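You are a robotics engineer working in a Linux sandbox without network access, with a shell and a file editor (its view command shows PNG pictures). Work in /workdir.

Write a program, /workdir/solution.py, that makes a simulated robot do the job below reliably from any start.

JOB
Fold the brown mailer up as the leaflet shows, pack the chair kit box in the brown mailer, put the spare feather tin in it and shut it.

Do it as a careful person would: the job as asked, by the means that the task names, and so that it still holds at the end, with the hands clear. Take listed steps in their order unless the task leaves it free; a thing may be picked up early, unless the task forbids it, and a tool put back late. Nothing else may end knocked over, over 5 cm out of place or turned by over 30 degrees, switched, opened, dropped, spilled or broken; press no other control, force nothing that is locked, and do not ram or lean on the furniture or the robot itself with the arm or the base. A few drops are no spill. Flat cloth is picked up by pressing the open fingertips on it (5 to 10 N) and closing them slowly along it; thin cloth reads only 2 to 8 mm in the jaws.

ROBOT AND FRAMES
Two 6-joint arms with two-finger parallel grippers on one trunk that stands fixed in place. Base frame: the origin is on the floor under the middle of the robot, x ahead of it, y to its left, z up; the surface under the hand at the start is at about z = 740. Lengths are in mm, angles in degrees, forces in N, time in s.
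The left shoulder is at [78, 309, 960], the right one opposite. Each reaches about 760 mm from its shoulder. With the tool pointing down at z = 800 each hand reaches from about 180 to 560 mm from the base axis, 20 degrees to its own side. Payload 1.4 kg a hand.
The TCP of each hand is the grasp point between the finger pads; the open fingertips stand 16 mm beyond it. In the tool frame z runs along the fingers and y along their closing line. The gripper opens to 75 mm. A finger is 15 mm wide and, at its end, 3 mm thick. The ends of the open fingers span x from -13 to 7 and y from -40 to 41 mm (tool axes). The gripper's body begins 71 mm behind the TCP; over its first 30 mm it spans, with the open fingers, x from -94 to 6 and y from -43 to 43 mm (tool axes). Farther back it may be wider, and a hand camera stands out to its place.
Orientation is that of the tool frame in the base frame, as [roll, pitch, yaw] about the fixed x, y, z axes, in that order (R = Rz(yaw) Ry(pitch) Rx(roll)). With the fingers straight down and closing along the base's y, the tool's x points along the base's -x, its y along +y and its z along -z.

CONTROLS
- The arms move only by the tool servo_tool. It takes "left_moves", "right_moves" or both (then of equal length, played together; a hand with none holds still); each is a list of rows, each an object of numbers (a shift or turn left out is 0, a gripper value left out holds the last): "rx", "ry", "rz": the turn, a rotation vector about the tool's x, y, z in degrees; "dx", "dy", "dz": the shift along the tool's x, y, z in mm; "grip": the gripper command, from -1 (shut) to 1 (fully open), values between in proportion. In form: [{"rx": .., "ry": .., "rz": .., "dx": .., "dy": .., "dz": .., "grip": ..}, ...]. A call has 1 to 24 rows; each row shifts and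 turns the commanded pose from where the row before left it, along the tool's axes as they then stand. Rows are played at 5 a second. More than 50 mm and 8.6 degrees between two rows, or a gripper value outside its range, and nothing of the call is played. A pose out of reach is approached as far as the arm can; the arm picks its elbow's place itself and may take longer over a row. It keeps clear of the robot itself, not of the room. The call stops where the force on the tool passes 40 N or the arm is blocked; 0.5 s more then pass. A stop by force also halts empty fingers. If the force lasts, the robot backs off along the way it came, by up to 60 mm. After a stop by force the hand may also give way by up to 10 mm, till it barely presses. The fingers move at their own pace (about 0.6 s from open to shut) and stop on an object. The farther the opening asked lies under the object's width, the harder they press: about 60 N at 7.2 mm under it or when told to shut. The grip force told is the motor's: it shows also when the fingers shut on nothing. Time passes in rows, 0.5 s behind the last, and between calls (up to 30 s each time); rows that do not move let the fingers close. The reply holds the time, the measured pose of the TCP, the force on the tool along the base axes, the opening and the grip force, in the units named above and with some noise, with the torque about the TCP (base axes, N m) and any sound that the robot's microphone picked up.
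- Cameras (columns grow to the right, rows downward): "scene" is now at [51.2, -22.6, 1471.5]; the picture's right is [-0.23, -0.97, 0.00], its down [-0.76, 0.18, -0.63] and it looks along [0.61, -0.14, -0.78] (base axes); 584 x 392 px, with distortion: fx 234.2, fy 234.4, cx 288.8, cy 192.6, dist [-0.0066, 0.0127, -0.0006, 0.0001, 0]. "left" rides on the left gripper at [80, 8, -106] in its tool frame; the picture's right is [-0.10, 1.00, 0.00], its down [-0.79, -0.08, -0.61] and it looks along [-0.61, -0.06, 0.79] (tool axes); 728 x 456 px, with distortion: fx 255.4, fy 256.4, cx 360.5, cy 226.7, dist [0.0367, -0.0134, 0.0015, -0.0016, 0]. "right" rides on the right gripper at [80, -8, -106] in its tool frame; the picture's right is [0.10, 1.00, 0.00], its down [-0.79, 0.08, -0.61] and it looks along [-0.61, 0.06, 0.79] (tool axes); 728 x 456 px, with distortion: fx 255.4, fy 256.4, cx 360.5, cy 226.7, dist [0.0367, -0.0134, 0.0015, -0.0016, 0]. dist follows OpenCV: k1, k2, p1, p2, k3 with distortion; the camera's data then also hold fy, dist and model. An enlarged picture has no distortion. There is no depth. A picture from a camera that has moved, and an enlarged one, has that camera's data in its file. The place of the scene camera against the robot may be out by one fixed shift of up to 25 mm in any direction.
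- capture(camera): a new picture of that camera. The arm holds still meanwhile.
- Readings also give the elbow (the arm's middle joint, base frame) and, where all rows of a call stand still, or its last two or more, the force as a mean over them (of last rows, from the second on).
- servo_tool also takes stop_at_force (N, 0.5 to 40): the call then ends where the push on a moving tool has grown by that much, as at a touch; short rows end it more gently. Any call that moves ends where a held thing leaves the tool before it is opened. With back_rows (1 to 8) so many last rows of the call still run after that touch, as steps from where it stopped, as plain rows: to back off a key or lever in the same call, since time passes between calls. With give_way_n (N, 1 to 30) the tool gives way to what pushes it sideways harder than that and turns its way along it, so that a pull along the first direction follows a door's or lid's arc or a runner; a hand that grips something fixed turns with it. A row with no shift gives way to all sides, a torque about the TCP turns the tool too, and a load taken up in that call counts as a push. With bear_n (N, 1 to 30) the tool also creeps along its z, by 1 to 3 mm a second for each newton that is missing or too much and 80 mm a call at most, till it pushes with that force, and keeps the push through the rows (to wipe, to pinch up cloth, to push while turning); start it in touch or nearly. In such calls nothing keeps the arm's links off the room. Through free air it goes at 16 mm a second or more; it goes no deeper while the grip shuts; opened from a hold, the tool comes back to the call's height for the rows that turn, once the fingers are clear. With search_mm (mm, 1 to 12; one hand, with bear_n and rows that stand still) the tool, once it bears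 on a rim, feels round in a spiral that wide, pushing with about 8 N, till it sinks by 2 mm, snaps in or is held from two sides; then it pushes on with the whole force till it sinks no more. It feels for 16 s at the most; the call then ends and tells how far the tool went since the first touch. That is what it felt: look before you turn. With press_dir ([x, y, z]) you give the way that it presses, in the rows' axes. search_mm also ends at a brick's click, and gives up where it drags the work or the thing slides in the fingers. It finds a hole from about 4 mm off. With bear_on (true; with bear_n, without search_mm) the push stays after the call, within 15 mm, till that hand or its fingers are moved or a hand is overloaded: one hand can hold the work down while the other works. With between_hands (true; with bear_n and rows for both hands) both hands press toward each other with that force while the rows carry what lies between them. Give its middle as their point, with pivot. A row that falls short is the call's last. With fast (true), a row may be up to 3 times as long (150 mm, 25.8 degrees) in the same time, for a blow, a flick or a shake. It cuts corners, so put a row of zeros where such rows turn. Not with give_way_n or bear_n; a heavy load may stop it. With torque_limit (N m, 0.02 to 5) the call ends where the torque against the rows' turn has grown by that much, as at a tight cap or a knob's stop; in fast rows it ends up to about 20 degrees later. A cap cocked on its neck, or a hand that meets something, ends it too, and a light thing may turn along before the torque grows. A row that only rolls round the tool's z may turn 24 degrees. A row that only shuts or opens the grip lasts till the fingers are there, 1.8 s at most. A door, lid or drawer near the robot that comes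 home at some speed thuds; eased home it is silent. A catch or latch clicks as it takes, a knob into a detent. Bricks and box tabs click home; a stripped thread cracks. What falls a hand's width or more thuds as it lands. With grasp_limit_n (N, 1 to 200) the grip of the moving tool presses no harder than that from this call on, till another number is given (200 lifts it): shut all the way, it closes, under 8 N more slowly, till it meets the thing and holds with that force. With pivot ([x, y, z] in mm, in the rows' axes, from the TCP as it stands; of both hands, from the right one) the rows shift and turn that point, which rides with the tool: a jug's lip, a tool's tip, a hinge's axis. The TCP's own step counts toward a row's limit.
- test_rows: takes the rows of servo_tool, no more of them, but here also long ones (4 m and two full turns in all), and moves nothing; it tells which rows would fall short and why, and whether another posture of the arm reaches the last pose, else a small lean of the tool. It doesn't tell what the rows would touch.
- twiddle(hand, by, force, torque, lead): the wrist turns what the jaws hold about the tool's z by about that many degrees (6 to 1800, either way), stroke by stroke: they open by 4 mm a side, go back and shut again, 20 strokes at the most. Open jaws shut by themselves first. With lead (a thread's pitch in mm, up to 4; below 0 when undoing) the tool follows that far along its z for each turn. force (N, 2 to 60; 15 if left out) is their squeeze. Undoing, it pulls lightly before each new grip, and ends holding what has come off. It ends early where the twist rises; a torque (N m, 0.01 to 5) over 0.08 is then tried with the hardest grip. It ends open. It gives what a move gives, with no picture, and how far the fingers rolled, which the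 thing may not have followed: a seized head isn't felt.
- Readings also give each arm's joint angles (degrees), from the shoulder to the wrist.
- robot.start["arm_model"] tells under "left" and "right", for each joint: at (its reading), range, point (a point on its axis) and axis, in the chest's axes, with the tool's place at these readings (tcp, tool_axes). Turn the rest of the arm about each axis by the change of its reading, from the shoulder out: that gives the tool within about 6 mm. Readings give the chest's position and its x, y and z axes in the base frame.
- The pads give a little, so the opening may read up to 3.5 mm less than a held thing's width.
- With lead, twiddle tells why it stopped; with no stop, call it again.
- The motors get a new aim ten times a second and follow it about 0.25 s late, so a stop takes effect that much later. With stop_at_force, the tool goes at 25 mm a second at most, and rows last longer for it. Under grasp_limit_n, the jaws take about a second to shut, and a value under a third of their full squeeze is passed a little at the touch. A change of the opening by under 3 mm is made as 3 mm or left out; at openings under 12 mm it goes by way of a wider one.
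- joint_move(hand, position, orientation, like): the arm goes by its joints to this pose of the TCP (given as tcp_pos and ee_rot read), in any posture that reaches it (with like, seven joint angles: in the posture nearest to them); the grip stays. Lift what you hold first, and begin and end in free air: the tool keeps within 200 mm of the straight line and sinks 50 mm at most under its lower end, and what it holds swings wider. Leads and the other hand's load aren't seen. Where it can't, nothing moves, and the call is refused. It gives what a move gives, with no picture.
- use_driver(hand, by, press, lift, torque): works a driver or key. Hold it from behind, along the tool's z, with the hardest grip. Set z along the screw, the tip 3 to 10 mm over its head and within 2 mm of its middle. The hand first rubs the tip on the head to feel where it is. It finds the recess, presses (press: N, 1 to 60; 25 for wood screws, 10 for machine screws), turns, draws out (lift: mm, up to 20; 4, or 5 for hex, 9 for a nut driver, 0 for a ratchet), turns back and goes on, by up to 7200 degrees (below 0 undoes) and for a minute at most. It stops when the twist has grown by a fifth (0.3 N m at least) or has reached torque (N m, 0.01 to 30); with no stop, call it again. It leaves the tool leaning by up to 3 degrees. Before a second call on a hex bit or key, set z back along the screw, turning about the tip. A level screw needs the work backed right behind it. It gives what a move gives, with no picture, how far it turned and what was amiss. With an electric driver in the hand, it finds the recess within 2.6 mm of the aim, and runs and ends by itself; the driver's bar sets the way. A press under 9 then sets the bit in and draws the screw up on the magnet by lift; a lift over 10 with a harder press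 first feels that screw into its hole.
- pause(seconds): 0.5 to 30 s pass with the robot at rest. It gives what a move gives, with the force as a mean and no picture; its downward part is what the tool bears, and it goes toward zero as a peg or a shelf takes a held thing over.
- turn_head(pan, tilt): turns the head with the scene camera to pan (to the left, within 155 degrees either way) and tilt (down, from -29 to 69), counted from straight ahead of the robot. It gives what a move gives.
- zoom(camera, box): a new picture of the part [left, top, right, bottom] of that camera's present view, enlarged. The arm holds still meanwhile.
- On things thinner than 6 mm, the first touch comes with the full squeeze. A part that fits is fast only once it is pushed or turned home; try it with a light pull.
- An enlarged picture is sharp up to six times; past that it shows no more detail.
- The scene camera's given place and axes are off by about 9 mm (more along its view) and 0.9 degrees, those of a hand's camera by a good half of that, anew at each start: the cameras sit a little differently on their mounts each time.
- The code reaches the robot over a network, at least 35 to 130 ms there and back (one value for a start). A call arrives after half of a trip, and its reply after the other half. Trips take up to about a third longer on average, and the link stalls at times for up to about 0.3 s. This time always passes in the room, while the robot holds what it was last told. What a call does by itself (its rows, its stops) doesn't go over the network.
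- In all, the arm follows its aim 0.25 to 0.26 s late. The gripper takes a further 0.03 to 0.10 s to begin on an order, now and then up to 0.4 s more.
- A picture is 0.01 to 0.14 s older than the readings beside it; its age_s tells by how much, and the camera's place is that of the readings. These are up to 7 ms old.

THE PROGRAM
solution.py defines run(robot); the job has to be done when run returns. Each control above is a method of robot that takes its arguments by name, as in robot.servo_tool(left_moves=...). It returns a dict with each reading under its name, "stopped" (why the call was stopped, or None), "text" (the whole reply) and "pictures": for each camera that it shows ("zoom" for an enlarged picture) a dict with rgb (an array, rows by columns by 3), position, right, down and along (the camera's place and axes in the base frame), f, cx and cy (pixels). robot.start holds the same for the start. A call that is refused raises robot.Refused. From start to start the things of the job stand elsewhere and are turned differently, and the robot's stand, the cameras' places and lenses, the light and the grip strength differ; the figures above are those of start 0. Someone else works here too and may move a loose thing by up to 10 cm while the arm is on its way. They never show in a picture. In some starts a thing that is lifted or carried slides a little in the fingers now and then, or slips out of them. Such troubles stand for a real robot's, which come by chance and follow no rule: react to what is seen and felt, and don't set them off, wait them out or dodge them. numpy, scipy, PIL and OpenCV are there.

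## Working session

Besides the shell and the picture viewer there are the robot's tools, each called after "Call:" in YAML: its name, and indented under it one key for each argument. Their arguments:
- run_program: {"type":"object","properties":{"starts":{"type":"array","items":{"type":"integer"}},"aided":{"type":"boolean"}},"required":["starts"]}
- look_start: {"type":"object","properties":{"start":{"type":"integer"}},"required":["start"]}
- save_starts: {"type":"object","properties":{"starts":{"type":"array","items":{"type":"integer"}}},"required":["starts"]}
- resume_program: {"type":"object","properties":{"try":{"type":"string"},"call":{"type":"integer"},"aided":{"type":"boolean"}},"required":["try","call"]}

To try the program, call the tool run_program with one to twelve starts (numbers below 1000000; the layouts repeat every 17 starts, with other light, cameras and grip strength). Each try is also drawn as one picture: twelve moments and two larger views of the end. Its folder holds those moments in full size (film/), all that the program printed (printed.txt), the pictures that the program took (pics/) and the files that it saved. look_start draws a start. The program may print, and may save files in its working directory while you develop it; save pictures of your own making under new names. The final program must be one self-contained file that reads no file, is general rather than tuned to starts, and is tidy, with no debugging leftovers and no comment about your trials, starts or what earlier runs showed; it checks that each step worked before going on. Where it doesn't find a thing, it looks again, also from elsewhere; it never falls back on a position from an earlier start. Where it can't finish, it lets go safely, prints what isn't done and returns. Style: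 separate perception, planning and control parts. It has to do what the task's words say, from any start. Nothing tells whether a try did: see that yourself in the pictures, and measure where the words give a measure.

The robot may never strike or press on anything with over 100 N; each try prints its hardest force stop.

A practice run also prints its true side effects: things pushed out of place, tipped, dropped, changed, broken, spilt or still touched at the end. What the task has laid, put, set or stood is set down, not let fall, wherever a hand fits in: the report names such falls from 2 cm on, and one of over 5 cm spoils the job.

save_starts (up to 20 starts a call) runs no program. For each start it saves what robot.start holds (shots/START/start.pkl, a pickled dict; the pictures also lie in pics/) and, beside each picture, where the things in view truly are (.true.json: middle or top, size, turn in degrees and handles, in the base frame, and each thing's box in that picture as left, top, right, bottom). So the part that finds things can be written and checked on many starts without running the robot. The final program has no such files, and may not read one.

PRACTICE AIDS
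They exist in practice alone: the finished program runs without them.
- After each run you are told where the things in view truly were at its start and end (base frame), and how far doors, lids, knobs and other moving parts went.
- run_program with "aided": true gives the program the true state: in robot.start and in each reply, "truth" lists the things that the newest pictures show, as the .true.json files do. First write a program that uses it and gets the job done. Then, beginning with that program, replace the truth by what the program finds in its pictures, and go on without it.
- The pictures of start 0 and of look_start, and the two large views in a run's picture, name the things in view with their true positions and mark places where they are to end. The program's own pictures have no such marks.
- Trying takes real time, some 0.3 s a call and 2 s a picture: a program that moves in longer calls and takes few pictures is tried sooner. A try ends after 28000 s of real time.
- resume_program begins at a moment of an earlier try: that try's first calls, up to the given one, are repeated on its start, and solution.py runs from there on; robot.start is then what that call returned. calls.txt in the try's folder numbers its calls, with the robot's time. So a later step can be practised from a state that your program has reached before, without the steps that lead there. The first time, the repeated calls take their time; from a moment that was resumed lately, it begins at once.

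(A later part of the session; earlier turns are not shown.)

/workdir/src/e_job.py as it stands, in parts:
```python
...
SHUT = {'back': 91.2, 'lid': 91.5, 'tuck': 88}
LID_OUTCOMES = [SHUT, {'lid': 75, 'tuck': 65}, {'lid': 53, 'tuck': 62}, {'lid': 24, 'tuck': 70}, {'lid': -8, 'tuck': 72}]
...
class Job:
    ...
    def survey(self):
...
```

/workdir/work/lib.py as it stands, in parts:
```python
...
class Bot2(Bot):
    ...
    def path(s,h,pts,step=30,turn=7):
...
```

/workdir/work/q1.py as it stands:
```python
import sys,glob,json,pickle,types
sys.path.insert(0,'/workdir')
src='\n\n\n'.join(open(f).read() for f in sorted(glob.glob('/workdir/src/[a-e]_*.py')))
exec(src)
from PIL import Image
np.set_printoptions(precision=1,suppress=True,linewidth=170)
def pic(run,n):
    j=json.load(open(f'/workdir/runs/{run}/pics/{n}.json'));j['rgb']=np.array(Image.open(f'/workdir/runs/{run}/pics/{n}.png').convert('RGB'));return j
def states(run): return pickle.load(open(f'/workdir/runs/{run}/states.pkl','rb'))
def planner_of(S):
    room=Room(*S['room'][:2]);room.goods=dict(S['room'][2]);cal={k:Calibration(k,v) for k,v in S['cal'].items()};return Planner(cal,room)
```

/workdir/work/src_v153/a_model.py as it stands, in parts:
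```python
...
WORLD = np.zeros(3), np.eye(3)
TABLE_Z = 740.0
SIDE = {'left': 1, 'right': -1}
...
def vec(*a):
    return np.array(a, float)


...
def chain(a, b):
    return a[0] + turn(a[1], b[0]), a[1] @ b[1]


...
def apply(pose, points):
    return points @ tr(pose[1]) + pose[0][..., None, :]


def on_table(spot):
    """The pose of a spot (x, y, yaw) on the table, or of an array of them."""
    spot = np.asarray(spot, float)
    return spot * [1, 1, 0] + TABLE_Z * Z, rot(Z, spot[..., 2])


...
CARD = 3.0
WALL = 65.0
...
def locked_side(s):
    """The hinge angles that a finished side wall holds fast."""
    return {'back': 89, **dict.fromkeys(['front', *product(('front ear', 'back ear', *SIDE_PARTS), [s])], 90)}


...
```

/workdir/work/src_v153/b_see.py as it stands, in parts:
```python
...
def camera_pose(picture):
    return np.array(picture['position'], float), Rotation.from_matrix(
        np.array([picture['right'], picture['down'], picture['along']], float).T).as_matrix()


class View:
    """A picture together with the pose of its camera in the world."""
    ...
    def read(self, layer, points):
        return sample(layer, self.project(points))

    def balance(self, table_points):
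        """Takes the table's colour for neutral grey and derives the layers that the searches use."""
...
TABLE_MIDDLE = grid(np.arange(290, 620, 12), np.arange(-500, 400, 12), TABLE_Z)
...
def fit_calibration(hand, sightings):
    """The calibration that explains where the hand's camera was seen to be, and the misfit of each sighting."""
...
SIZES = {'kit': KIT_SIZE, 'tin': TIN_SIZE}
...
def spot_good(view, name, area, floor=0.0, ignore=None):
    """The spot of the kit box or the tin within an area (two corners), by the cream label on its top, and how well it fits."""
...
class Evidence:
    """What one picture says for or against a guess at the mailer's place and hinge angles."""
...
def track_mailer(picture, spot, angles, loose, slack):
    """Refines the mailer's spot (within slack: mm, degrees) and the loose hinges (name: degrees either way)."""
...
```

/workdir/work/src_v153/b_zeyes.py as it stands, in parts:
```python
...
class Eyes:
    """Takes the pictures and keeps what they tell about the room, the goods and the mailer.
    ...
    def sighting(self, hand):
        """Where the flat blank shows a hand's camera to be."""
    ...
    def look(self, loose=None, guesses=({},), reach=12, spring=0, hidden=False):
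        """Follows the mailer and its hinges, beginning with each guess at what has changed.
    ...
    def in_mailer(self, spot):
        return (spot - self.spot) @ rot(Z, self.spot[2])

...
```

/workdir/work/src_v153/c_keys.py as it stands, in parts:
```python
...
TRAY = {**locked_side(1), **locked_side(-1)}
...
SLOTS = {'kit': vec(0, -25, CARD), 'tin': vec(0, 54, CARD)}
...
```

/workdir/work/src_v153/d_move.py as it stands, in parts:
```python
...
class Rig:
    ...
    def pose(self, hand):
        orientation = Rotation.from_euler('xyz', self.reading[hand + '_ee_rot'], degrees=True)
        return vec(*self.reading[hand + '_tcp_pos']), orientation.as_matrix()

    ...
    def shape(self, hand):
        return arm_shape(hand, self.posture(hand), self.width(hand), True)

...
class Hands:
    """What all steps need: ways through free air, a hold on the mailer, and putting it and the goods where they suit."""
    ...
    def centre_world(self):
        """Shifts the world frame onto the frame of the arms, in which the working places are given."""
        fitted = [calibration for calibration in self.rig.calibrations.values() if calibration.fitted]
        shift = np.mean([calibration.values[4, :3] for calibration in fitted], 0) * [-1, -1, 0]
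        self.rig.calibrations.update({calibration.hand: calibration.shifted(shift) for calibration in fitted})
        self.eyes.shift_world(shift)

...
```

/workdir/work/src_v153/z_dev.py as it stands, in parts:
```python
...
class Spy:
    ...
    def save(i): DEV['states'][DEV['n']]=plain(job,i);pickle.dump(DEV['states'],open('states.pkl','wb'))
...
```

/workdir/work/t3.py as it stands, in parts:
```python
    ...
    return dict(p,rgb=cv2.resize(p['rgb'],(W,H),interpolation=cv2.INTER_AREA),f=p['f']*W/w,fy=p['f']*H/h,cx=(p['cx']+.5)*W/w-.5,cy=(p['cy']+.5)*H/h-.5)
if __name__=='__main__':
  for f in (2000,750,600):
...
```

```bash
cd /workdir; ls runs/144_start244 runs/144_start244/film; python - <<'E'
from PIL import Image
import glob
fs=['runs/144_start244/pics/412_zoom.png','runs/144_start244/pics/422_zoom.png']
film=sorted(glob.glob('runs/144_start244/film/*'))
print(film)
ims=[Image.open(f).convert('RGB') for f in fs+film[-2:]]
print([i.size for i in ims])
o=Image.new('RGB',(1600,1080))
for i,im in enumerate(ims): o.paste(im.resize((800,540)),(800*(i%2),540*(i//2)))
o.save('work/m2.png')
E
grep -n "class Eyes" -A137 src/b_zeyes.py | sed -n 1,140p
```

```text
runs/144_start244:
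calls.txt
film
film.png
pics
printed.txt
solution.py

runs/144_start244/film:
00_0s.png
01_36s.png
02_59s.png
03_101s.png
04_163s.png
05_210s.png
06_297s.png
07_378s.png
08_521s.png
09_722s.png
10_801s.png
11_903s.png
['runs/144_start244/film/00_0s.png', 'runs/144_start244/film/01_36s.png', 'runs/144_start244/film/02_59s.png', 'runs/144_start244/film/03_101s.png', 'runs/144_start244/film/04_163s.png', 'runs/144_start244/film/05_210s.png', 'runs/144_start244/film/06_297s.png', 'runs/144_start244/film/07_378s.png', 'runs/144_start244/film/08_521s.png', 'runs/144_start244/film/09_722s.png', 'runs/144_start244/film/10_801s.png', 'runs/144_start244/film/11_903s.png']
[(584, 391), (584, 391), (640, 400), (640, 400)]
8:class Eyes:
9-    """Takes the pictures and keeps what they tell about the room, the goods and the mailer.
10-
11-    The world frame is set by the blank as the scene camera first sees it; the hands are calibrated against it.
12-    """
13-
14-    def __init__(self, robot, rig):
15-        self.robot, self.rig = robot, rig
16-        self.mounts = {hand: chain(inverse(rig.pose(hand)), camera_pose(robot.start['pictures'][hand])) for hand in SIDE}
17-        self.fix, self.wide, self.room = WORLD, None, None
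18-        self.spot, self.angles, self.packed, self.unseen = None, {}, {}, set()
19-
20-    def scene_view(self, reply):
21-        picture, = reply['pictures'].values()
22-        return View(picture, chain(self.fix, camera_pose(picture))).balance(TABLE_MIDDLE)
23-
24-    def overview(self):
25-        self.wide = self.scene_view(self.robot.capture(camera='scene'))
26-        return self.wide
27-
28-    def close_up(self, points):
29-        pixels, size = self.wide.project(points.reshape(-1, 3)), vec(*self.wide.light.shape[::-1])
30-        half = size / 2 * np.clip((np.ptp(pixels, axis=0) / size).max() + 0.05, self.wide.picture['f'] / CLOSEST, 1)
31-        middle = np.clip((pixels.min(0) + pixels.max(0)) / 2, half, size - half)
32-        return self.scene_view(self.robot.zoom(camera='scene', box=np.r_[middle - half, middle + half].tolist()))
33-
34-    def hand_view(self, hand):
35-        """A hand camera's picture, and the joint readings that go with it."""
36-        picture = self.robot.capture(camera=hand)['pictures'][hand]
37-        q = solve(hand, chain(camera_pose(picture), inverse(self.mounts[hand])))
38-        return View(picture, self.rig.calibrations[hand].camera(q, self.mounts[hand])), q
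39-
40-    def survey(self, pan, tilt):
41-        """Finds the blank, corrects the scene camera's pose by it, and finds the rest of the room."""
42-        self.robot.turn_head(pan=pan, tilt=tilt)
43-        self.fix = WORLD
44-        spot, fit = spot_blank(self.overview())
45-        if fit < 0.3:
46-            raise Trouble('the blank was not found')
47-        view = self.close_up(apply(on_table(spot), card_points({})))
48-        seen = camera_from_blank(view, spot)[0]
49-        yaw = rvec(view.pose[1] @ seen[1].T)[2]
50-        gauge = (view.pose[0] - rot(Z, yaw) @ seen[0]) * [1, 1, 0], rot(Z, yaw)
51-        self.spot = vec(*chain(gauge, on_table(spot))[0][:2], spot[2] + yaw)
52-        self.fix = chain(chain(gauge, seen), inverse(view.pose))
53-        self.wide.pose = chain(self.fix, self.wide.pose)
54-        leaflet, fit = spot_leaflet(self.wide)
55-        if fit < 1.2:
56-            raise Trouble('the leaflet was not found')
57-        self.room = Room(spot_table(self.wide, self.spot, leaflet), leaflet)
58-        self.look_at_goods(SIZES)
59-        if self.unseen:
60-            raise Trouble('the kit box or the tin was not found')
61-
62-    def shift_world(self, shift):
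63-        room, move = self.room, (shift, np.eye(3))
64-        self.fix, self.wide.pose, self.spot = chain(move, self.fix), chain(move, self.wide.pose), self.spot + shift
65-        room.table, room.leaflet = room.table + shift[:2], room.leaflet + shift
66-        room.goods = {name: spot + shift for name, spot in room.goods.items()}
67-
68-    def sighting(self, hand):
69-        """Where the flat blank shows a hand's camera to be."""
70-        view, q = self.hand_view(hand)
71-        found, fit = spot_blank(view.balance(TABLE_MIDDLE), self.spot)
72-        if fit < 0.16:
73-            raise Trouble('the blank is not in view')
74-        view.pose = chain(chain(on_table(self.spot), inverse(on_table(found))), view.pose)
75-        return Sighting(q, self.mounts[hand], *camera_from_blank(view, self.spot))
76-
77-    def look(self, loose=None, guesses=({},), reach=12, spring=0, hidden=False):
78-        """Follows the mailer and its hinges, beginning with each guess at what has changed.
79-
80-        Loose tells how far single hinges may be off, spring how far all that a touch can move. A poor fit at the old
81-        place counts only if the mailer is mostly hidden by an arm, or is not found anywhere else.
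82-        """
83-        def slack(shape):
84-            usual = {name: degrees for name, degrees in springy(shape, spring or 8).items() if spring or name in ('back', 'lid')}
85-            return {**usual, **(loose or {})}
86-        evidence = partial(Evidence, hiding=self.rig.in_sight(), table_corner=self.room.table)
87-        shapes, tracks = [{**self.angles, **guess} for guess in guesses], []
88-        for search in (None, (110, 20), (280, 60)):
89-            spot = track_mailer(evidence(self.overview()), self.spot, shapes[0], {}, search).spot if search else self.spot
90-            picture = evidence(self.close_up(apply(on_table(spot), np.vstack([card_points(shape) for shape in shapes]))))
91-            tracks.append(max((track_mailer(picture, spot, shape, slack(shape), (reach, 2 + reach / 6)) for shape in shapes),
92-                              key=lambda track: track.score))
93-            if tracks[-1].fit > GOOD_FIT or hidden and tracks[0].fit > POOR_FIT:
94-                break
95-        best = tracks[-1] if tracks[-1].fit > GOOD_FIT else tracks[0]
96-        if best.fit <= POOR_FIT:
97-            raise Trouble('the mailer does not look as expected')
98-        self.spot, self.angles = best.spot, settled(best.angles)
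99-
100-    def in_mailer(self, spot):
101-        return (spot - self.spot) @ rot(Z, self.spot[2])
102-
103-    def look_at_goods(self, names, hand=None):
104-        """Finds these goods, on the table or in the mailer, and notes those that the scene's or this hand's camera misses."""
105-        room = self.room
106-        area = room.table + [0, 400], room.table + TABLE_SIZE
107-        view = self.hand_view(hand)[0] if hand else self.close_up(mesh(*zip(*area), [TABLE_Z]))
108-        self.unseen -= set(names)
109-
110-        def misleading(name, points):
111-            """The leaflet, and for the tin also the kit box's label."""
112-            x, y, _ = np.moveaxis(apply(inverse(on_table(room.leaflet)), points), -1, 0)
113-            ruled_out = (x > 0) & (y > -220 - 0.3 * x)
114-            if name == 'tin' and 'kit' not in self.unseen:
115-                middle, yaw = self.good_place('kit')
116-                ruled_out |= box_gap(((points - middle) @ rot(Z, yaw))[..., :2], KIT_SIZE[:2] / 2) < -3
117-            return ruled_out
118-        for name in sorted(names):
119-            spot, fit = spot_good(view, name, area, ignore=partial(misleading, name))
120-            u, v, _ = self.in_mailer(spot)
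121-            if fit < 0.5:
122-                self.unseen.add(name)
123-            elif is_locked(self.angles, 1) and abs(u) < 45 and abs(v) < 90:
124-                self.packed[name] = self.in_mailer(spot_good(view, name, (spot[:2] - 5, spot[:2] + 5), CARD)[0])
125-                del room.goods[name]
126-            else:
127-                room.goods[name] = spot
128-
129-    def good_place(self, name):
130-        """The middle of a good's underside and the good's turn, in the world."""
131-        if name in self.packed:
132-            return apply(on_table(self.spot), vec(*self.packed[name][:2], CARD))[0], self.spot[2] + self.packed[name][2]
133-        return on_table(self.room.goods[name])[0], self.room.goods[name][2]
134-
135-    def good_near(self, view, name, point, reach):
136-        """The spot of a good whose underside should be at that point, or None. The kit box's ends have to fit, too."""
137-        spot, fit = spot_good(view, name, (point[:2] - reach, point[:2] + reach), point[2] - TABLE_Z)
138-        return spot if fit > (0.6 if name == 'kit' else 0.3) else None
```

View /workdir/work/m2.png

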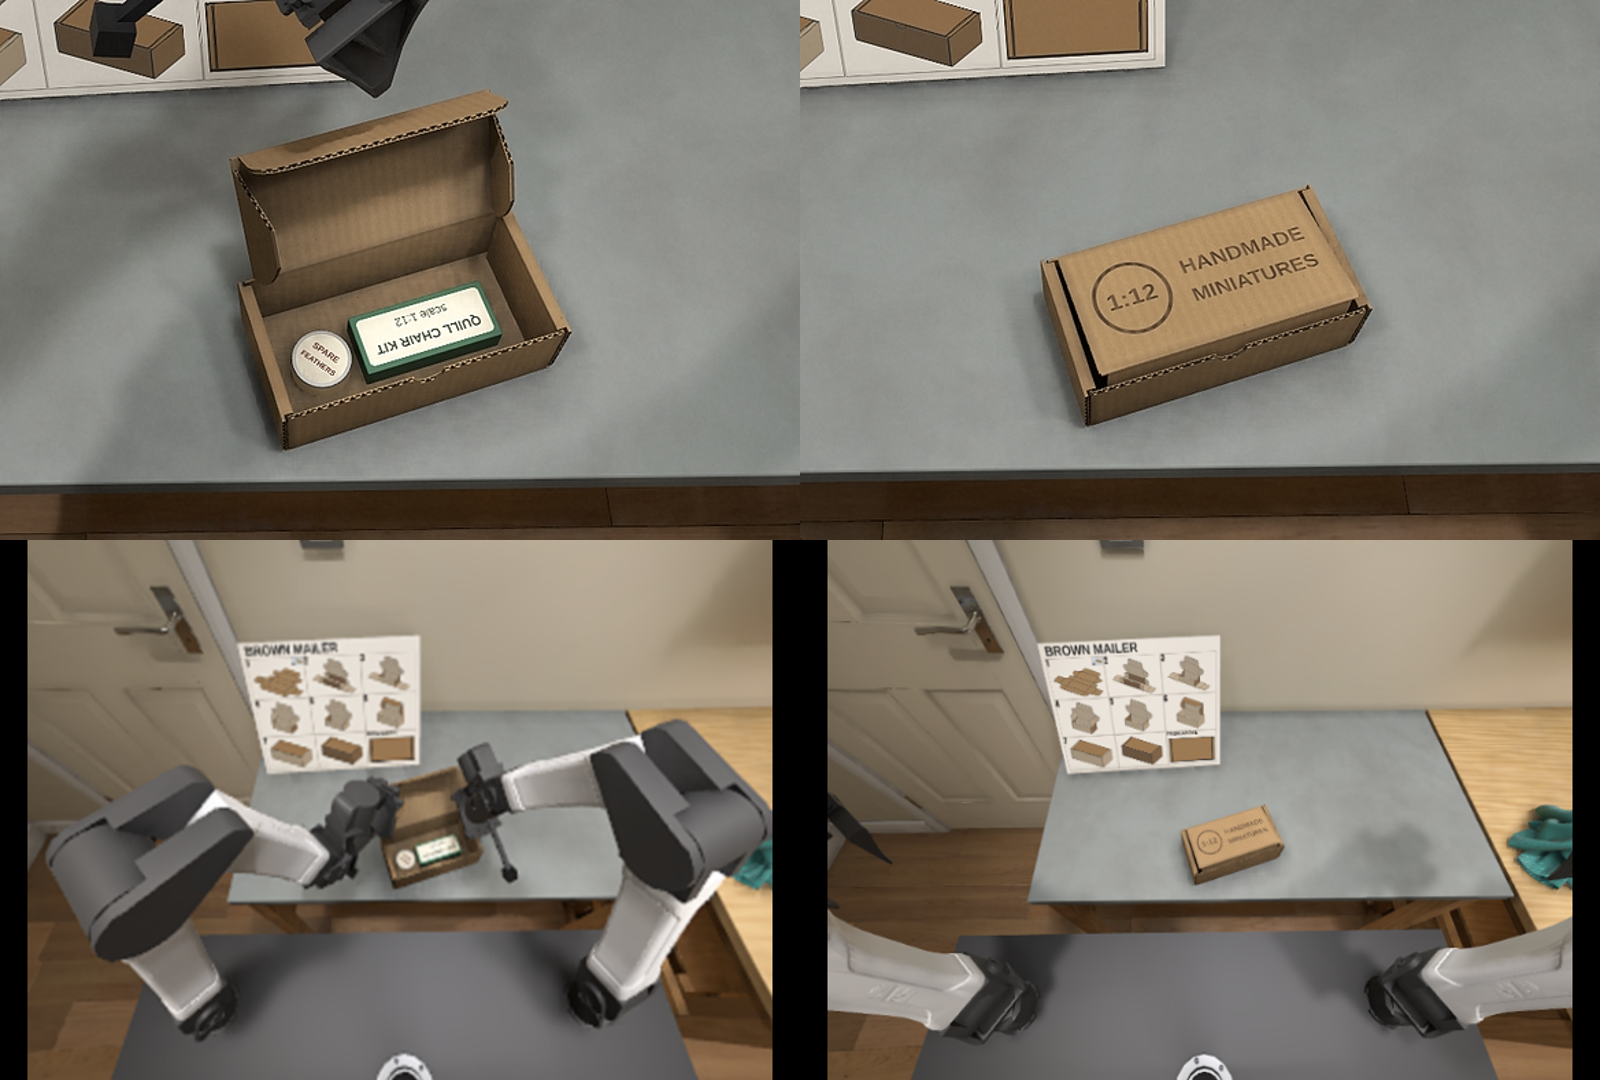

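```bash
cd /workdir; nproc; grep -n "def track_mailer" -B2 -A60 src/a_model.py src/b_see.py | cut -d- -f2- | cut -c1-150 | head -130; grep -n "def settled" -A14 src/*.py | cut -c1-170; grep -n "def shut_keys" -B22 -A30 src/c_keys.py; grep -n "STEADYING" src/*.py; ls runs/144_start244/pics | head -12; ls runs | grep -E '^14[1-4]_'
```

```text
2
329-
330-
src/b_see.py:331:def track_mailer(picture, spot, angles, loose, slack):
332-    """Refines the mailer's spot (within slack: mm, degrees) and the loose hinges (name: degrees either way)."""
333-    first_spot, first, angles = spot, dict(angles), dict(angles)
334-
335-    def slide(reach, step, blur):
336-        spots = spot + mesh(*(np.arange(-np.ceil(r / s), np.ceil(r / s) + 1) * s for r, s in zip(reach, step)))
337-        samples = picture.rim(spot, angles)
338-        keep = np.flatnonzero(samples[3][0] > 0)[::min(1 + len(spots) // 700, 6)]
339-        samples = [a[0, keep] for a in samples]
340-        parts = np.array_split(spots, 1 + len(spots) // 500)
341-        score = np.concatenate([picture.support(on_table(part), samples, blur)[0] for part in parts])
342-        return spots[np.argmax(score - (((spots - first_spot) / [slack[0], slack[0], slack[1]]) ** 2).sum(1))]
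343-
344-    def unlikelihood(guess):
345-        return 3 * sum(((guess.get(name, 0) - first.get(name, 0)) / loose[name]) ** 2 for name in loose)
346-
347-    def swing(mix, offsets, blur):
348-        guesses = {name: angles.get(name, 0) + mix.get(name, 0) * offsets for name in PANELS}
349-        score = picture.support(on_table(spot), picture.rim(spot, guesses), blur)[0] - unlikelihood(guesses)
350-        best = np.argmax(np.where(np.minimum(guesses['front'], guesses['back']) < -3, -np.inf, score))
351-        angles.update({name: guesses[name][best] for name in mix})
352-
353-    mixes = [{name: 1} for name in PANELS if name in loose]
354-    mixes += [mix for mix in ({'back': 1, 'lid': -1.4}, {'back': 1, 'lid': -1}, {'lid': 1, 'tuck': -1}) if set(mix) <= set(loose)]
355-    coarse = np.clip(slack[0] / 12, 3, 11)
356-    spot = slide((slack[0], slack[0], slack[1]), (coarse, coarse, coarse / 2), 2.5)
357-    for blur, share in ((2.5, 1), (2.5, 0.5), (1.1, 0.8), (1.1, 0)):
358-        for mix in mixes:
359-            name = next(iter(mix))
360-            step = {'back': 0.4, 'lid': 0.5}.get(name, 1) * blur * len(mix)
361-            n = max(4, int(loose[name] * share / step))
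362-            swing(mix, np.arange(-n, n + 1) * step, blur)
363-        spot = slide(vec(2, 2, 1) * (blur - 0.3), vec(1, 1, 0.4) * (blur - 0.3), blur)
364-    (score,), (most,) = picture.support(on_table(spot), picture.rim(spot, angles), 1.1)
365-    return Track(score - unlikelihood(angles), score / (most + 20), spot, angles)
src/a_model.py:365:def settled(angles):
src/a_model.py-366-    """Hinge angles as seen, put right where a finished side wall leaves them no play."""
src/a_model.py-367-    return {**angles, **{name: angle for s in (1, -1) if is_locked(angles, s) for name, angle in locked_side(s).items()}}
src/a_model.py-368-
src/a_model.py-369-
src/a_model.py-370-def springy(angles, reach):
src/a_model.py-371-    """The hinges that a touch may have moved, each with this reach."""
src/a_model.py-372-    if angles.get('back', 0) < 3:
src/a_model.py-373-        return {'front': reach}
src/a_model.py-374-    open_sides = [s for s in (1, -1) if not is_locked(angles, s)]
src/a_model.py-375-    names = [*product(('front ear', 'back ear'), open_sides)] + ['front', 'back'] * (len(open_sides) == 2)
src/a_model.py-376-    names += [(part, s) for s in open_sides for part in SIDE_PARTS if angles.get(('outer', s), 0) > 15]
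src/a_model.py-377-    creased = angles.get('tuck', 0) > 10 or abs(angles.get('lid', 0)) > 8
src/a_model.py-378-    wings = {('wing', s): reach if angles.get(('wing', s), 0) < 90 else reach / 3 for s in (1, -1)}
src/a_model.py-379-    lid = dict.fromkeys(('lid', 'tuck'), reach if creased else reach / 5)
302-
303-STEADYING = Key(vec(-15, -99, WALL + 5), side_tool(-1, 35, 15), 0, -10 * Z)
304-
305-
306-def reopen_keys(angles):
307-    """By the end of its flap the lid is drawn upright, and then let forward again to where it will rest."""
308-    rows = (angles['lid'], angles['tuck']), (30, 74), (10, 86), (-18, 100), (15, 76)
309-    return [tuck_key({**TRAY, 'lid': lid, 'tuck': tuck}, 107, 41, 66) for lid, tuck in rows]
310-
311-
312-def wing_keys(s, angles):
313-    """The lid gives way while the wing is pushed round, so the stroke leads it."""
314-    name, keys = ('wing', s), []
315-    for angle, out, lead, force in ((-34, 45, 0, 0), (10, 43, 9, 3), (52, 42, 10, 3.3), (84, 43, 4, 3), (110, 43, -3, 3),
316-                                    (140, 42, -10, 3), (167, 42, -15, 3)):
317-        angle += 0 if keys else angles.get(name, 0)
318-        if not keys or angle > angles.get(name, 0) - 8:
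319-            shape = {**angles, 'lid': angles['lid'] + lead, name: angle}
320-            keys.append(push(shape, name, 170.5, s * (92.3 + out), tool(-s * 50, 66), force))
321-    return keys
322-
323-
324:def shut_keys(angles):
325-    """The open fingers fork over the crease between lid and tuck flap: one lowers the lid, the other steers the flap in."""
326-    def point(lid, tuck, along, clear=0):
327-        return on_panel({**TRAY, 'lid': lid, 'tuck': tuck}, 'tuck' if along > 0 else 'lid', 216.3 + along, 0, -clear)[0]
328-
329-    def fork(lid, tuck, middle, y, width, force):
330-        z = np.cross(Y, y) * cosd(34) - Y * sind(34)
331-        return Key(middle, np.c_[np.cross(y, z), y, z], width, -force * Z, card={'lid': lid, 'tuck': tuck})
332-
333-    def one(lid, tuck, along, slope, width, force, clear=1.5):
334-        y = vec(cosd(slope), 0, sind(slope))
335-        return fork(lid, tuck, point(lid, tuck, along, clear) + y * np.sign(along) * width / 2, y, width, force)
336-
337-    def both(lid, tuck, back, force):
338-        a, b = point(lid, tuck, -back), point(lid, tuck, 35)
339-        key = fork(lid, tuck, (a + b) / 2, (a - b) / norm(a - b), norm(a - b) - 1, force)
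340-        return key._replace(p=key.p - 1.5 * key.R[:, 2])
341-    low, slope = min(angles['lid'], 32), -8 + 0.6 * max(angles['lid'] - 20, 0)
342-    catch = [one(angles['lid'], min(angles['tuck'], 78), 35, slope, 52, 2, 5.5), one(low + 8, 92, 35, slope, 50, 2),
343-             one(max(0, low + 10), 104, 35, slope, 44, 2), both(max(15, low + 12), 106, 20, 3)]
344-    lower = [both(30, 108, 24, 3), both(45, 112, 26, 3.5), both(56, 115, 26, 3.5), both(62, 115, 26, 3.5),
345-             both(67, 114, 26, 3.5), one(70, 110, -26, 26, 56, 5), one(76, 100, -26, 22, 75, 5),
346-             one(84, 100, -26, 15, 75, 7), one(92, 100, -26, 10, 75, 7), one(92, 100, -26, 10, 75, 14)]
347-    return lower[-4:] if angles['lid'] > 70 else catch + [key for key in lower if key.card['lid'] > low + 12]
348-
349-
350-def slot_for(name, packed):
351-    """The goods lie in a row that has to leave room for the lid's wings at both ends."""
352-    return SLOTS[name] + (packed['kit'][1] - SLOTS['kit'][1]) * Y if name == 'tin' else SLOTS[name]
353-
354-
src/c_keys.py:303:STEADYING = Key(vec(-15, -99, WALL + 5), side_tool(-1, 35, 15), 0, -10 * Z)
src/e_job.py:333:        hands, eyes, above = self.hands, self.eyes, shifted(drawn_back(STEADYING, 30), 10 * Z)
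src/e_job.py:336:        if hands.planner.margin(Stage('left', shut_keys(eyes.angles), [STEADYING], eyes.angles), eyes.spot)[0] < -12:
src/e_job.py:339:        hands.move('right', [above, *touch_down(STEADYING)], 6)
src/e_job.py:343:        hands.move('right', [shifted(STEADYING, 4 * Z), above, drawn_back(above, 40)], 10)
000_left.json
000_left.png
000_right.json
000_right.png
000_scene.json
000_scene.png
007_scene.json
007_scene.png
008_zoom.json
008_zoom.png
009_zoom.json
009_zoom.png
141_start212
141_start213
141_start214
141_start215
141_start216
141_start217
141_start218
141_start219
141_start220
141_start221
141_start222
141_start223
142_start224
142_start225
142_start226
142_start227
142_start228
142_start229
142_start230
142_start231
142_start232
142_start233
142_start234
142_start235
143_start210
143_start217
143_start227
143_start229
144_start236
144_start237
144_start238
144_start239
144_start240
144_start241
144_start242
144_start243
144_start244
144_start245
```

```bash
cd /workdir/work; cat > q_ajar2.py <<'E'
exec(open('q1.py').read())
import re,os
class Fake:
    def __init__(s,run):
        s.run=run;s.names=sorted((os.path.basename(f)[:-4] for f in glob.glob(f'/workdir/runs/{run}/pics/*.png')),key=lambda n:int(n.split('_')[0]))
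        s.i=3
    def turn_head(s,**k): pass
    def nxt(s,kind):
        n=s.names[s.i];s.i+=1;assert n.endswith(kind),(n,kind);return {'pictures':{kind:pic(s.run,n)}}
    def capture(s,camera): return s.nxt(camera)
    def zoom(s,**k): return s.nxt('zoom')
def eyes_of(run):
    f=Fake(run);e=Eyes.__new__(Eyes);e.robot=f;e.fix,e.wide,e.room=WORLD,None,None;e.spot,e.angles,e.packed,e.unseen=None,{},{},set()
    e.survey(0,60);return e,f
FULL={**TRAY,'front':90,**locked_side(1),**locked_side(-1),('wing',1):101,('wing',-1):101,**SHUT}
def last(run):
    e,f=eyes_of(run)
    p=pic(run,[n for n in f.names if 'zoom' in n][-1]);view=View(p,chain(e.fix,camera_pose(p))).balance(TABLE_MIDDLE)
    ev=Evidence(view,hiding=[],table_corner=e.room.table)
    h,w=p['rgb'].shape[:2];R=view.pose[1]
    d=np.array(p['along'])+np.array(p['right'])*(w/2-p['cx'])/p['f']+np.array(p['down'])*(h/2-p['cy'])/p['f'];d=e.fix[1]@d
    o=view.pose[0];c=o+d*(TABLE_Z+60-o[2])/d[2]
    t=max((track_mailer(ev,vec(c[0],c[1],y),FULL,{},(70,16)) for y in (-25,0,25)),key=lambda t:t.score)
    out=[]
    for g in LID_OUTCOMES[:2]:
        sh={**FULL,**g}
        out.append(track_mailer(ev,t.spot,sh,{'lid':15},(12,4)))
    return out,ev,e
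if __name__=='__main__':
    for run in sys.argv[1:]:
        try:
            out,_,_=last(run);print(run,*['| %.0f %.2f lid %.1f %s'%(t.score,t.fit,t.angles['lid'],t.spot) for t in out],flush=True)
        except Exception as x: print(run,'ERR',repr(x))
E
export OMP_NUM_THREADS=1 OPENBLAS_NUM_THREADS=1
(timeout 150 python q_ajar2.py 144_start244 $(cd ../runs; ls -d 153_* | head -6) 144_start237 144_start238 144_start239 > a1.txt 2>&1 &
timeout 150 python q_ajar2.py $(cd ../runs; ls -d 153_* | tail -6) 144_start241 144_start243 144_start245 > a2.txt 2>&1 ; wait); cat a1.txt a2.txt
```

```text
144_start244 | 147 0.45 lid 86.0 [353.2 -80.8  17.5] | 86 0.30 lid 79.4 [353.2 -80.8  17.5]
153_start246 | 136 0.44 lid 85.2 [360.2 -65.1  16.3] | 75 0.25 lid 89.8 [360.2 -65.1  16.3]
153_start247 | 146 0.46 lid 85.7 [358.5 -71.7  17.4] | 90 0.29 lid 89.8 [358.5 -71.7  17.4]
153_start248 | 141 0.46 lid 85.2 [364.2 -73.7  14.8] | 85 0.28 lid 89.8 [364.2 -73.7  14.8]
153_start249 | 133 0.42 lid 86.2 [343.7 -69.3  16.3] | 73 0.24 lid 89.8 [343.7 -70.1  16.3]
153_start250 | 157 0.50 lid 85.2 [374.8 -71.2  17.5] | 101 0.32 lid 89.8 [374.8 -71.2  17.5]
153_start251 | 137 0.42 lid 89.0 [366.8 -58.4  17.4] | 84 0.28 lid 89.8 [366.8 -58.4  17.4]
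144_start237 | 131 0.43 lid 85.7 [357.9 -59.   16.6] | 71 0.24 lid 89.8 [357.9 -59.   16.6]
144_start238 | 137 0.45 lid 85.7 [355.8 -68.1  15.8] | 91 0.31 lid 85.5 [355.8 -68.1  15.8]
144_start239 | 144 0.43 lid 88.5 [358.8 -84.   14.8] | 90 0.29 lid 89.8 [359.6 -84.   14.8]
153_start252 | 140 0.43 lid 89.0 [355.2 -70.9  16.3] | 87 0.29 lid 89.8 [355.2 -70.9  16.3]
153_start253 | 135 0.44 lid 85.2 [368.  -61.4  15. ] | 77 0.25 lid 89.8 [368.  -61.4  14.7]
153_start254 | 129 0.40 lid 87.9 [353.7 -51.8  18. ] | 74 0.25 lid 89.8 [354.5 -51.8  18. ]
153_start255 | 139 0.43 lid 89.0 [349.3 -71.1  14.2] | 99 0.33 lid 89.3 [349.3 -71.1  14.2]
153_start256 | 138 0.45 lid 85.2 [363.6 -66.4  14.7] | 78 0.26 lid 89.8 [363.6 -66.4  14.7]
153_start257 | 136 0.44 lid 85.7 [351.4 -66.4  17.1] | 76 0.25 lid 89.8 [351.4 -66.4  16.8]
144_start241 | 138 0.45 lid 85.2 [372.1 -59.8  17.2] | 79 0.26 lid 89.8 [372.1 -60.6  17.2]
144_start243 | 140 0.45 lid 84.0 [384.1 -73.5  16.8] | 85 0.28 lid 89.3 [384.1 -73.5  16.8]
144_start245 | 137 0.45 lid 85.7 [358.5 -74.3  17.5] | 80 0.27 lid 85.5 [358.5 -74.3  17.5]
```

```bash
cd /workdir; cat src/d_move.py | sed -n 1,260p
```

```text
# ======================================================================================
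# Control
# ======================================================================================

Aim = namedtuple('Aim', 'p R opening')


def row_between(a, b):
    values = np.r_[a.R.T @ (b.p - a.p), rvec(a.R.T @ b.R), np.clip(b.opening / 37.5 - 1, -1, 1)]
    return dict(zip(('dx', 'dy', 'dz', 'rx', 'ry', 'rz', 'grip'), values.tolist()))


def straight(a, b, step, degrees):
    n = steps_needed(a, b, step, degrees)
    return [Aim(*between(a, b, k / n), a.opening + (b.opening - a.opening) * k / n) for k in range(1, n + 1)]


class Rig:
    """Turns keys into rows. Rows are relative, so it keeps what each hand was last told."""

    def __init__(self, robot):
        self.robot, self.reading, self.clicks, self.adrift = robot, robot.start, 0, set()
        self.calibrations = {hand: Calibration(hand) for hand in SIDE}
        self.aims = {hand: Aim(*self.pose(hand), self.width(hand)) for hand in SIDE}

    def pose(self, hand):
        orientation = Rotation.from_euler('xyz', self.reading[hand + '_ee_rot'], degrees=True)
        return vec(*self.reading[hand + '_tcp_pos']), orientation.as_matrix()

    def width(self, hand):
        return self.reading[hand + '_width']

    def posture(self, hand):
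        return self.calibrations[hand].posture(solve(hand, self.pose(hand)))

    def tip(self, hand):
        return apply(self.posture(hand), TIP)[0]

    def shape(self, hand):
        return arm_shape(hand, self.posture(hand), self.width(hand), True)

    def in_sight(self):
        """Points and radii that cover what the scene camera sees of the robot."""
        upper_arms = [(np.linspace(*self.posture(hand).joints[1:3], 9), np.full(9, 40)) for hand in SIDE]
        return [*map(self.shape, SIDE), *upper_arms, (apply(self.calibrations['right'].base, PLATE), np.full(len(PLATE), 8))]

    def note(self, reply):
        self.reading = reply
        self.clicks += bool(re.search(r'heard.*click', reply['text']))
        return reply['text']

    def pause(self, seconds):
        self.note(self.robot.pause(seconds=seconds))

    def play(self, hand, aims, pinching=False, slips=0, **options):
        """Plays the aims; card that slips out of a mere pinch is no reason to give up."""
        while aims:
            batch, aims = aims[:24], aims[24:]
            rows = [row_between(a, b) for a, b in zip([self.aims[hand]] + batch, batch)]
            text = self.note(self.robot.servo_tool(**{hand + '_moves': rows}, **options))
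            self.aims[hand] = batch[-1]
            if self.reading['stopped']:
                holding, row = self.aims[OTHER[hand]], re.search(r'stopped in row (\d+)', text)
                self.aims[hand] = Aim(*self.pose(hand), min(batch[-1].opening, self.width(hand)))
                self.aims[OTHER[hand]] = Aim(*self.pose(OTHER[hand]), holding.opening)
                self.adrift.update(SIDE)
                if not (pinching and row and 'left the tool' in text and slips < 5):
                    raise Trouble(f'the {hand} hand was stopped: {self.reading["stopped"]}')
                slips, rest = slips + 1, batch[int(row.group(1)) - 1:] + aims
                self.play(OTHER[hand], straight(self.aims[OTHER[hand]], holding, 10, 5), True, slips)
                aims = straight(self.aims[hand]._replace(opening=rest[0].opening), rest[0], 9, 5) + rest[1:]
            elif 'out of reach' in text:
                p, R = self.pose(hand)
                self.aims[hand] = Aim(batch[-1].p if 'short by 0.0 mm' in text else p, R, batch[-1].opening)
                self.adrift.add(hand)
                if aims or steps_needed(self.aims[hand], batch[-1], 25, 10) > 1:
                    raise (TooNear if "robot's body" in text else Trouble)(f'the {hand} hand fell short')

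    def move(self, hand, keys, step=12, degrees=5, **options):
        """Through keys that are given in the world."""
        aims = [self.aims[hand]]
        for key in spread(list(keys), step, degrees):
            q = np.clip(joint_aim(self.calibrations[hand], key)[1], *JOINT_RANGE.T)
            aim = Aim(*forward(hand, q)[:2], asked_opening(key))
            aims += straight(aims[-1], aim, 1.4 * step, 1.4 * degrees)
        self.play(hand, aims[1:], **options)

    def grip(self, hand, openings, **options):
        self.play(hand, [self.aims[hand]._replace(opening=opening) for opening in openings], **options)
        return self.width(hand)

    def travel(self, hand, route, opening):
        """Along straight lines in joint space, through free air, where the hand has to end up as it is told."""
        for goal in route:
            if hand in self.adrift:
                self.anchor(hand)
            start = solve(hand, self.aims[hand][:2])
            p, R = forward(hand, np.linspace(start, goal, 51))[:2]
            pace = max(norm(np.diff(p, axis=0)).max() / 46, norm(rvec(tr(R[:-1]) @ R[1:])).max() / 8.2)
            p, R = forward(hand, np.linspace(start, goal, int(50 * pace) + 2)[1:])[:2]
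            self.play(hand, [Aim(*pose, opening) for pose in zip(p, R)])
        if hand in self.adrift or steps_needed(self.pose(hand), self.aims[hand], 10, 3) > 1:
            self.anchor(hand)

    def anchor(self, hand):
        """After a stop or a shortfall it is not exactly known what the hand was told; a joint move settles that."""
        p, R, _ = self.aims[hand]
        with suppress(self.robot.Refused):
            self.note(self.robot.joint_move(hand=hand, position=p.tolist(), like=list(self.reading[hand + '_joint angles']),
                                            orientation=Rotation.from_matrix(R).as_euler('xyz', degrees=True).tolist()))
            self.adrift.discard(hand)

    def stow(self, hand):
        """From the start, before anything is known of the room: towards the shoulder, then out of the camera's view."""
        (p, R), centre = self.pose(hand), shoulder(hand)
        out = (p - centre) * [1, 1, 0]
        near = centre + out * min(1, 270 / norm(out)) + (max(p[2], 990) - centre[2]) * Z
        self.travel(hand, [solve(hand, (near, R)), PARKED[hand]], 75)

    def back_off(self, hand):
        """Out of whatever touch the hand is in: the load off, the fingers a little wider, and back the way they point."""
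        p, R = self.pose(hand)
        width = self.width(hand)
        opening = min(75, width + 22) if width > 1 else 0
        aims = straight(self.aims[hand], Aim(p, R, self.aims[hand].opening), 12, 5) + [Aim(p, R, opening)] * 4
        self.play(hand, aims + straight(aims[-1], Aim(p - 60 * R[:, 2] + 15 * Z, R, opening), 15, 5), pinching=True)


Hold = namedtuple('Hold', 'clamp spot angles')


class Hands:
    """What all steps need: ways through free air, a hold on the mailer, and putting it and the goods where they suit."""

    def __init__(self, rig, eyes):
        self.rig, self.eyes = rig, eyes
        self.planner = Planner(rig.calibrations, eyes.room)
        self.random = np.random.default_rng(0)
        self.hold, self.missed_at = None, np.inf

    def move(self, hand, keys, *pace, **options):
        """Through keys of the mailer's frame."""
        self.rig.move(hand, [placed(key, self.eyes.spot) for key in keys], *pace, **options)

    def move_hold(self, keys, *pace):
        self.rig.move(self.hold.clamp.hand, [placed(key, self.hold.spot) for key in keys], *pace)

    def space(self, hand, but=None):
        goods = [name for name in self.eyes.room.goods if name != but]
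        return Space(self.planner, hand, self.eyes.spot, self.eyes.angles, self.rig.shape(OTHER[hand]), goods)

    def go(self, hand, q, opening):
        start = solve(hand, self.rig.aims[hand][:2])
        self.rig.travel(hand, self.space(hand).route(start, q, max(opening, self.rig.width(hand)), self.random), opening)

    def go_to(self, hand, key):
        self.go(hand, joint_aim(self.rig.calibrations[hand], placed(key, self.eyes.spot))[0], key.width)

    def approach(self, hand, key):
        """Goes to a key; a mailer that no hand holds is then checked to be still in its place."""
        spot = self.eyes.spot
        self.go_to(hand, key)
        if not self.hold:
            self.eyes.look()
            if apart(spot, self.eyes.spot) > 14:
                raise Trouble('the mailer has moved')

    def parked(self, hand):
        return np.abs(solve(hand, self.rig.aims[hand][:2]) - PARKED[hand]).max() < 4

    def park(self, *hands):
        for hand in hands:
            if not self.parked(hand):
                self.go(hand, PARKED[hand], self.rig.aims[hand].opening)

    def calibrate(self, hand):
        spot, sightings = self.eyes.spot, []
        for q in self.planner.viewpoints(hand, self.eyes.mounts[hand], spot, self.random):
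            if len(sightings) < SIGHTINGS:
                self.go(hand, q, 75)
                with suppress(Trouble):
                    sightings.append(self.eyes.sighting(hand))
        self.park(hand)
        self.eyes.look()
        if apart(spot, self.eyes.spot) > 6 or len(sightings) < SIGHTINGS - 3:
            raise Trouble('the blank has moved, or was seen too seldom')
        agreeing = [s for s, misfit in zip(sightings, fit_calibration(hand, sightings)[1]) if misfit < 3]
        if len(agreeing) < SIGHTINGS - 3:
            raise Trouble('the sightings disagree')
        self.rig.calibrations[hand] = fit_calibration(hand, agreeing)[0]
        self.centre_world()

    def centre_world(self):
        """Shifts the world frame onto the frame of the arms, in which the working places are given."""
        fitted = [calibration for calibration in self.rig.calibrations.values() if calibration.fitted]
        shift = np.mean([calibration.values[4, :3] for calibration in fitted], 0) * [-1, -1, 0]
        self.rig.calibrations.update({calibration.hand: calibration.shifted(shift) for calibration in fitted})
        self.eyes.shift_world(shift)

    # ------------------------------------------------------------ holding and moving the mailer

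    def let_go(self):
        if self.hold:
            above, astride = clamp_entry(self.hold.clamp, self.hold.angles)
            self.move_hold([self.hold.clamp.key, astride, above], 14)
            if not any(is_locked(self.eyes.angles, s) for s in (1, -1)):
                self.eyes.angles['front'] = self.hold.angles['front']
            self.hold = None

    def stand_clear(self):
        """Both hands away from the table, and a new look at all that is on it."""
        if not all(map(self.parked, SIDE)):
            self.let_go()
            self.park(*SIDE)
            self.eyes.look(spring=10)
            self.eyes.look_at_goods(list(self.eyes.room.goods))

    def take(self, clamp):
        if self.hold and self.hold.clamp == clamp:
            return
        self.stand_clear()
        above, astride = clamp_entry(clamp, self.eyes.angles)
        self.approach(clamp.hand, above)
        self.hold = Hold(clamp, self.eyes.spot, dict(self.eyes.angles))
        self.move(clamp.hand, [above, astride, clamp.key], 14, grasp_limit_n=40)
        if not 1 < self.rig.grip(clamp.hand, [clamp.key.width + 13] * 4 + [0] * 4) < clamp.key.width + 5:
            raise Trouble('the fingers missed the wall')
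        self.move_hold([pinned(clamp.key)], 5)
        if clamp.wall == 'front':
            self.eyes.angles['front'] = 90
        self.eyes.look()

    def carry(self, end):
        """Takes the held mailer to a spot, just off the table."""
        key, start = self.hold.clamp.key, self.hold.spot
        goal = start + end - self.eyes.spot
        way = [placed(shifted(key, 10 * Z), spot) for spot in np.linspace(start, goal, int(apart(start, goal) / 20) + 2)]
        self.rig.move(self.hold.clamp.hand, [placed(key, start)] + way + [placed(k, goal) for k in (key, pinned(key))], 20, 4)
        self.hold, self.eyes.spot = self.hold._replace(spot=goal), end
        self.eyes.look({name: reach for name, reach in springy(self.eyes.angles, 6).items() if name != 'front'})

    def prepare(self, stage, but=None):
        """Puts the mailer where the stage has room, the goods (but one) out of its way, and the holding hand in its place."""
        planner, best, carried = self.planner, self.planner.best_spot(stage), 0
        for _ in range(9):
            spot, shape, held = self.eyes.spot, self.eyes.angles, self.hold and self.hold.clamp
            clamp, end = None, spot
            if not planner.will_do(stage, spot, best, carried):
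                clamp, end = planner.carries([c for c in (held, stage.clamp) if c] + free_clamps(shape), shape, spot, best)[0]
            goods = planner.in_the_way(lambda names: planner.margin(stage, best if clamp else spot, set(names) - {but}))
            if clamp:
                goods += planner.in_the_way(lambda names: planner.leg_margin(clamp.hand, [clamp.key], shape, spot, end, names))
            if goods:
                self.set_aside(goods[0])
            elif clamp:
                self.take(clamp)
                self.park(OTHER[clamp.hand])
                self.carry(end)
```

Call:
save_starts:
  starts: [244]

```text
shots/244: start.pkl, pics/000_scene.true.json, pics/000_right.true.json, pics/000_left.true.json
```

```bash
cd /workdir/work; cat > q_244.py <<'E'
src_=open('q_ajar2.py').read().split("if __name__")[0];exec(src_)
run='144_start244'
start=pickle.load(open('/workdir/shots/244/start.pkl','rb'))
f=Fake(run);f.start=start;print(f.names[:40])
job=Job(f);e=job.eyes;job.rig.in_sight=lambda:[]
e.survey(0,60);job.hands=h=Hands(job.rig,e)
for hand in SIDE:
    S=[]
    while f.names[f.i].endswith(hand):
        with suppress(Trouble): S.append(e.sighting(hand))
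    e.look()
    ag=[s for s,m in zip(S,fit_calibration(hand,S)[1]) if m<3];print(hand,len(S),len(ag))
    job.rig.calibrations[hand]=fit_calibration(hand,ag)[0];h.centre_world()
p=pic(run,'422_zoom');view=View(p,chain(e.fix,camera_pose(p))).balance(TABLE_MIDDLE)
t=track_mailer(Evidence(view,hiding=[],table_corner=e.room.table),vec(353,-80,17.5),FULL,{'lid':15},(20,4));print(t.spot,t.angles['lid'])
p=pic(run,'412_zoom');view=View(p,chain(e.fix,camera_pose(p))).balance(TABLE_MIDDLE)
t2=track_mailer(Evidence(view,hiding=[],table_corner=e.room.table),t.spot,{**FULL,'lid':0,'tuck':70},{'lid':25,'tuck':20,('wing',1):15,('wing',-1):15},(12,4));print(t2)
e.spot=t2.spot
for name in SIZES:
    c=apply(on_table(e.spot),SLOTS[name])[0][:2]
    s,fit=spot_good(view,name,(c-25,c+25),CARD);e.packed[name]=e.in_mailer(s);print(name,e.packed[name],fit,'slot',SLOTS[name],SIZES[name])
e.spot,e.angles=t.spot,t.angles;e.room.goods={}
S=dict(index=0,cal={k:c.values for k,c in job.rig.calibrations.items()},aims={k:tuple(a) for k,a in job.rig.aims.items()},reading={k:v for k,v in start.items() if k not in('pictures','truth')},mounts=e.mounts,fix=e.fix,wide=(e.wide.picture,e.wide.pose),spot=e.spot,angles=dict(e.angles),room=(e.room.table,e.room.leaflet,{}),hold=None,packed=dict(e.packed),laid=set(SIZES),G=None)
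os.makedirs('/workdir/runs/fake244',exist_ok=True);pickle.dump({371:S},open('/workdir/runs/fake244/states.pkl','wb'))
print(WALL,CARD,TABLE_Z)
E
OMP_NUM_THREADS=1 python q_244.py; cd ..; sed -n '/^PANELS/,/^}/p' src/a_model.py | head -50; grep -n "^SLOTS\|^TRAY\|^STAGES" -A3 src/*.py | cut -c1-190
python - <<'E'
from PIL import Image
import glob,re
o=Image.new('RGB',(1500,1000))
for i,d in enumerate(['144_start244','153_start246','153_start251','144_start243']):
    fs=sorted(glob.glob('/workdir/runs/'+d+'/pics/*zoom.png'),key=lambda f:int(re.search(r'(\d+)_zoom',f).group(1)))
    im=Image.open(fs[-1]).convert('RGB').crop((140,120,440,320)).resize((750,500),Image.BICUBIC);o.paste(im,(750*(i%2),500*(i//2)))
o.save('/workdir/work/m2.png')
E
```

```text
['000_scene', '000_left', '000_right', '007_scene', '008_zoom', '009_zoom', '012_left', '014_left', '016_left', '019_left', '021_left', '023_left', '026_left', '028_left', '030_left', '034_left', '036_left', '038_left', '043_zoom', '045_right', '048_right', '050_right', '053_right', '055_right', '057_right', '060_right', '063_right', '065_right', '068_right', '070_right', '073_right', '075_right', '078_zoom', '081_left', '083_left', '085_left', '094_zoom', '095_zoom', '098_left', '100_left']
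left 12 12
right 12 12
[361.2 -74.   17.5] 85.95
Track(score=np.float64(157.43298815086442), fit=np.float64(0.44465116442941116), spot=array([353.6, -70.2,  17.5]), angles={'back': 91.2, 'front': 90, ('front ear', 1): 90, ('back ear', 1): 90, ('outer', 1): 90, ('top', 1): 90, ('inner', 1): 90, ('front ear', -1): 90, ('back ear', -1): 90, ('outer', -1): 90, ('top', -1): 90, ('inner', -1): 90, ('wing', 1): np.float64(100.39999999999999), ('wing', -1): np.float64(102.7), 'lid': np.float64(-28.6), 'tuck': np.float64(70.8)})
kit [ -2.4 -21.1 -90.5] 0.8923322 slot [  0. -25.   3.] [105.  46.  22.]
tin [ -1.2  58.6 -17.5] 0.9761012 slot [ 0. 54.  3.] [45. 45. 19.]
65.0 3.0 740.0
PANELS = cut_panels()
PANEL_DISTANCE = np.array([outline_distances(panel.outline) for panel in PANELS.values()])
HALF_OUTLINE = [(-105.7, 0), (-107.1, 5.4), (-111, 9.4), (-116.4, 10.9), (-116.4, 100), (-114.5, 100), (-113, 121.7),
                (-98.3, 146.8), (-59.1, 146.8), (-52.8, 146.8), (-52.8, 168.4), (-48.5, 168.4), (-45.7, 237.2), (-10, 237.2),
                (-8.2, 240.5), (8.2, 240.5), (10, 237.2), (45.7, 237.2), (48.5, 168.4), (52.8, 168.4), (52.8, 146.8),
                (59.1, 146.8), (98.3, 146.8), (113, 121.7), (114.5, 100)] \
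    + PANELS['wing', 1].outline[1:] + [(216.3, 92.3)] + PANELS['tuck'].outline[:6]
BLANK_OUTLINE = np.array(mirrored(HALF_OUTLINE)[:-1])
KIT_SIZE, TIN_SIZE = vec(105, 46, 22), vec(45, 45, 19)
SIDE_PARTS = 'outer', 'top', 'inner'


def locked_side(s):
    """The hinge angles that a finished side wall holds fast."""
    return {'back': 89, **dict.fromkeys(['front', *product(('front ear', 'back ear', *SIDE_PARTS), [s])], 90)}


def is_locked(angles, s):
    return angles.get(('outer', s), 0) > 82 and angles.get(('top', s), 0) + angles.get(('inner', s), 0) > 160


def settled(angles):
    """Hinge angles as seen, put right where a finished side wall leaves them no play."""
    return {**angles, **{name: angle for s in (1, -1) if is_locked(angles, s) for name, angle in locked_side(s).items()}}


def springy(angles, reach):
    """The hinges that a touch may have moved, each with this reach."""
    if angles.get('back', 0) < 3:
        return {'front': reach}
    open_sides = [s for s in (1, -1) if not is_locked(angles, s)]
    names = [*product(('front ear', 'back ear'), open_sides)] + ['front', 'back'] * (len(open_sides) == 2)
    names += [(part, s) for s in open_sides for part in SIDE_PARTS if angles.get(('outer', s), 0) > 15]
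    creased = angles.get('tuck', 0) > 10 or abs(angles.get('lid', 0)) > 8
    wings = {('wing', s): reach if angles.get(('wing', s), 0) < 90 else reach / 3 for s in (1, -1)}
    lid = dict.fromkeys(('lid', 'tuck'), reach if creased else reach / 5)
    return {**wings, **dict.fromkeys(names, reach), **lid}


def panel_poses(angles):
    """Where each panel is in the mailer's frame, given the hinge angles (0 if not given)."""
    poses = {'base': (np.zeros(3), np.eye(3))}
    for name, panel in PANELS.items():
        if panel.parent:
            R = rot(panel.axis, angles.get(name, 0))
            poses[name] = chain(poses[panel.parent], (panel.hinge - R @ panel.hinge, R))
    return poses


def on_panel(angles, name, u, v, depth=1.5):
src/c_keys.py:284:TRAY = {**locked_side(1), **locked_side(-1)}
src/c_keys.py-285-GRIP_FORCE = {'kit': 20, 'tin': 15}
src/c_keys.py:286:SLOTS = {'kit': vec(0, -25, CARD), 'tin': vec(0, 54, CARD)}
src/c_keys.py-287-RELEASE = 55
src/c_keys.py-288-
src/c_keys.py-289-
--
src/c_keys.py:419:STAGES = lay_out_stages()
```

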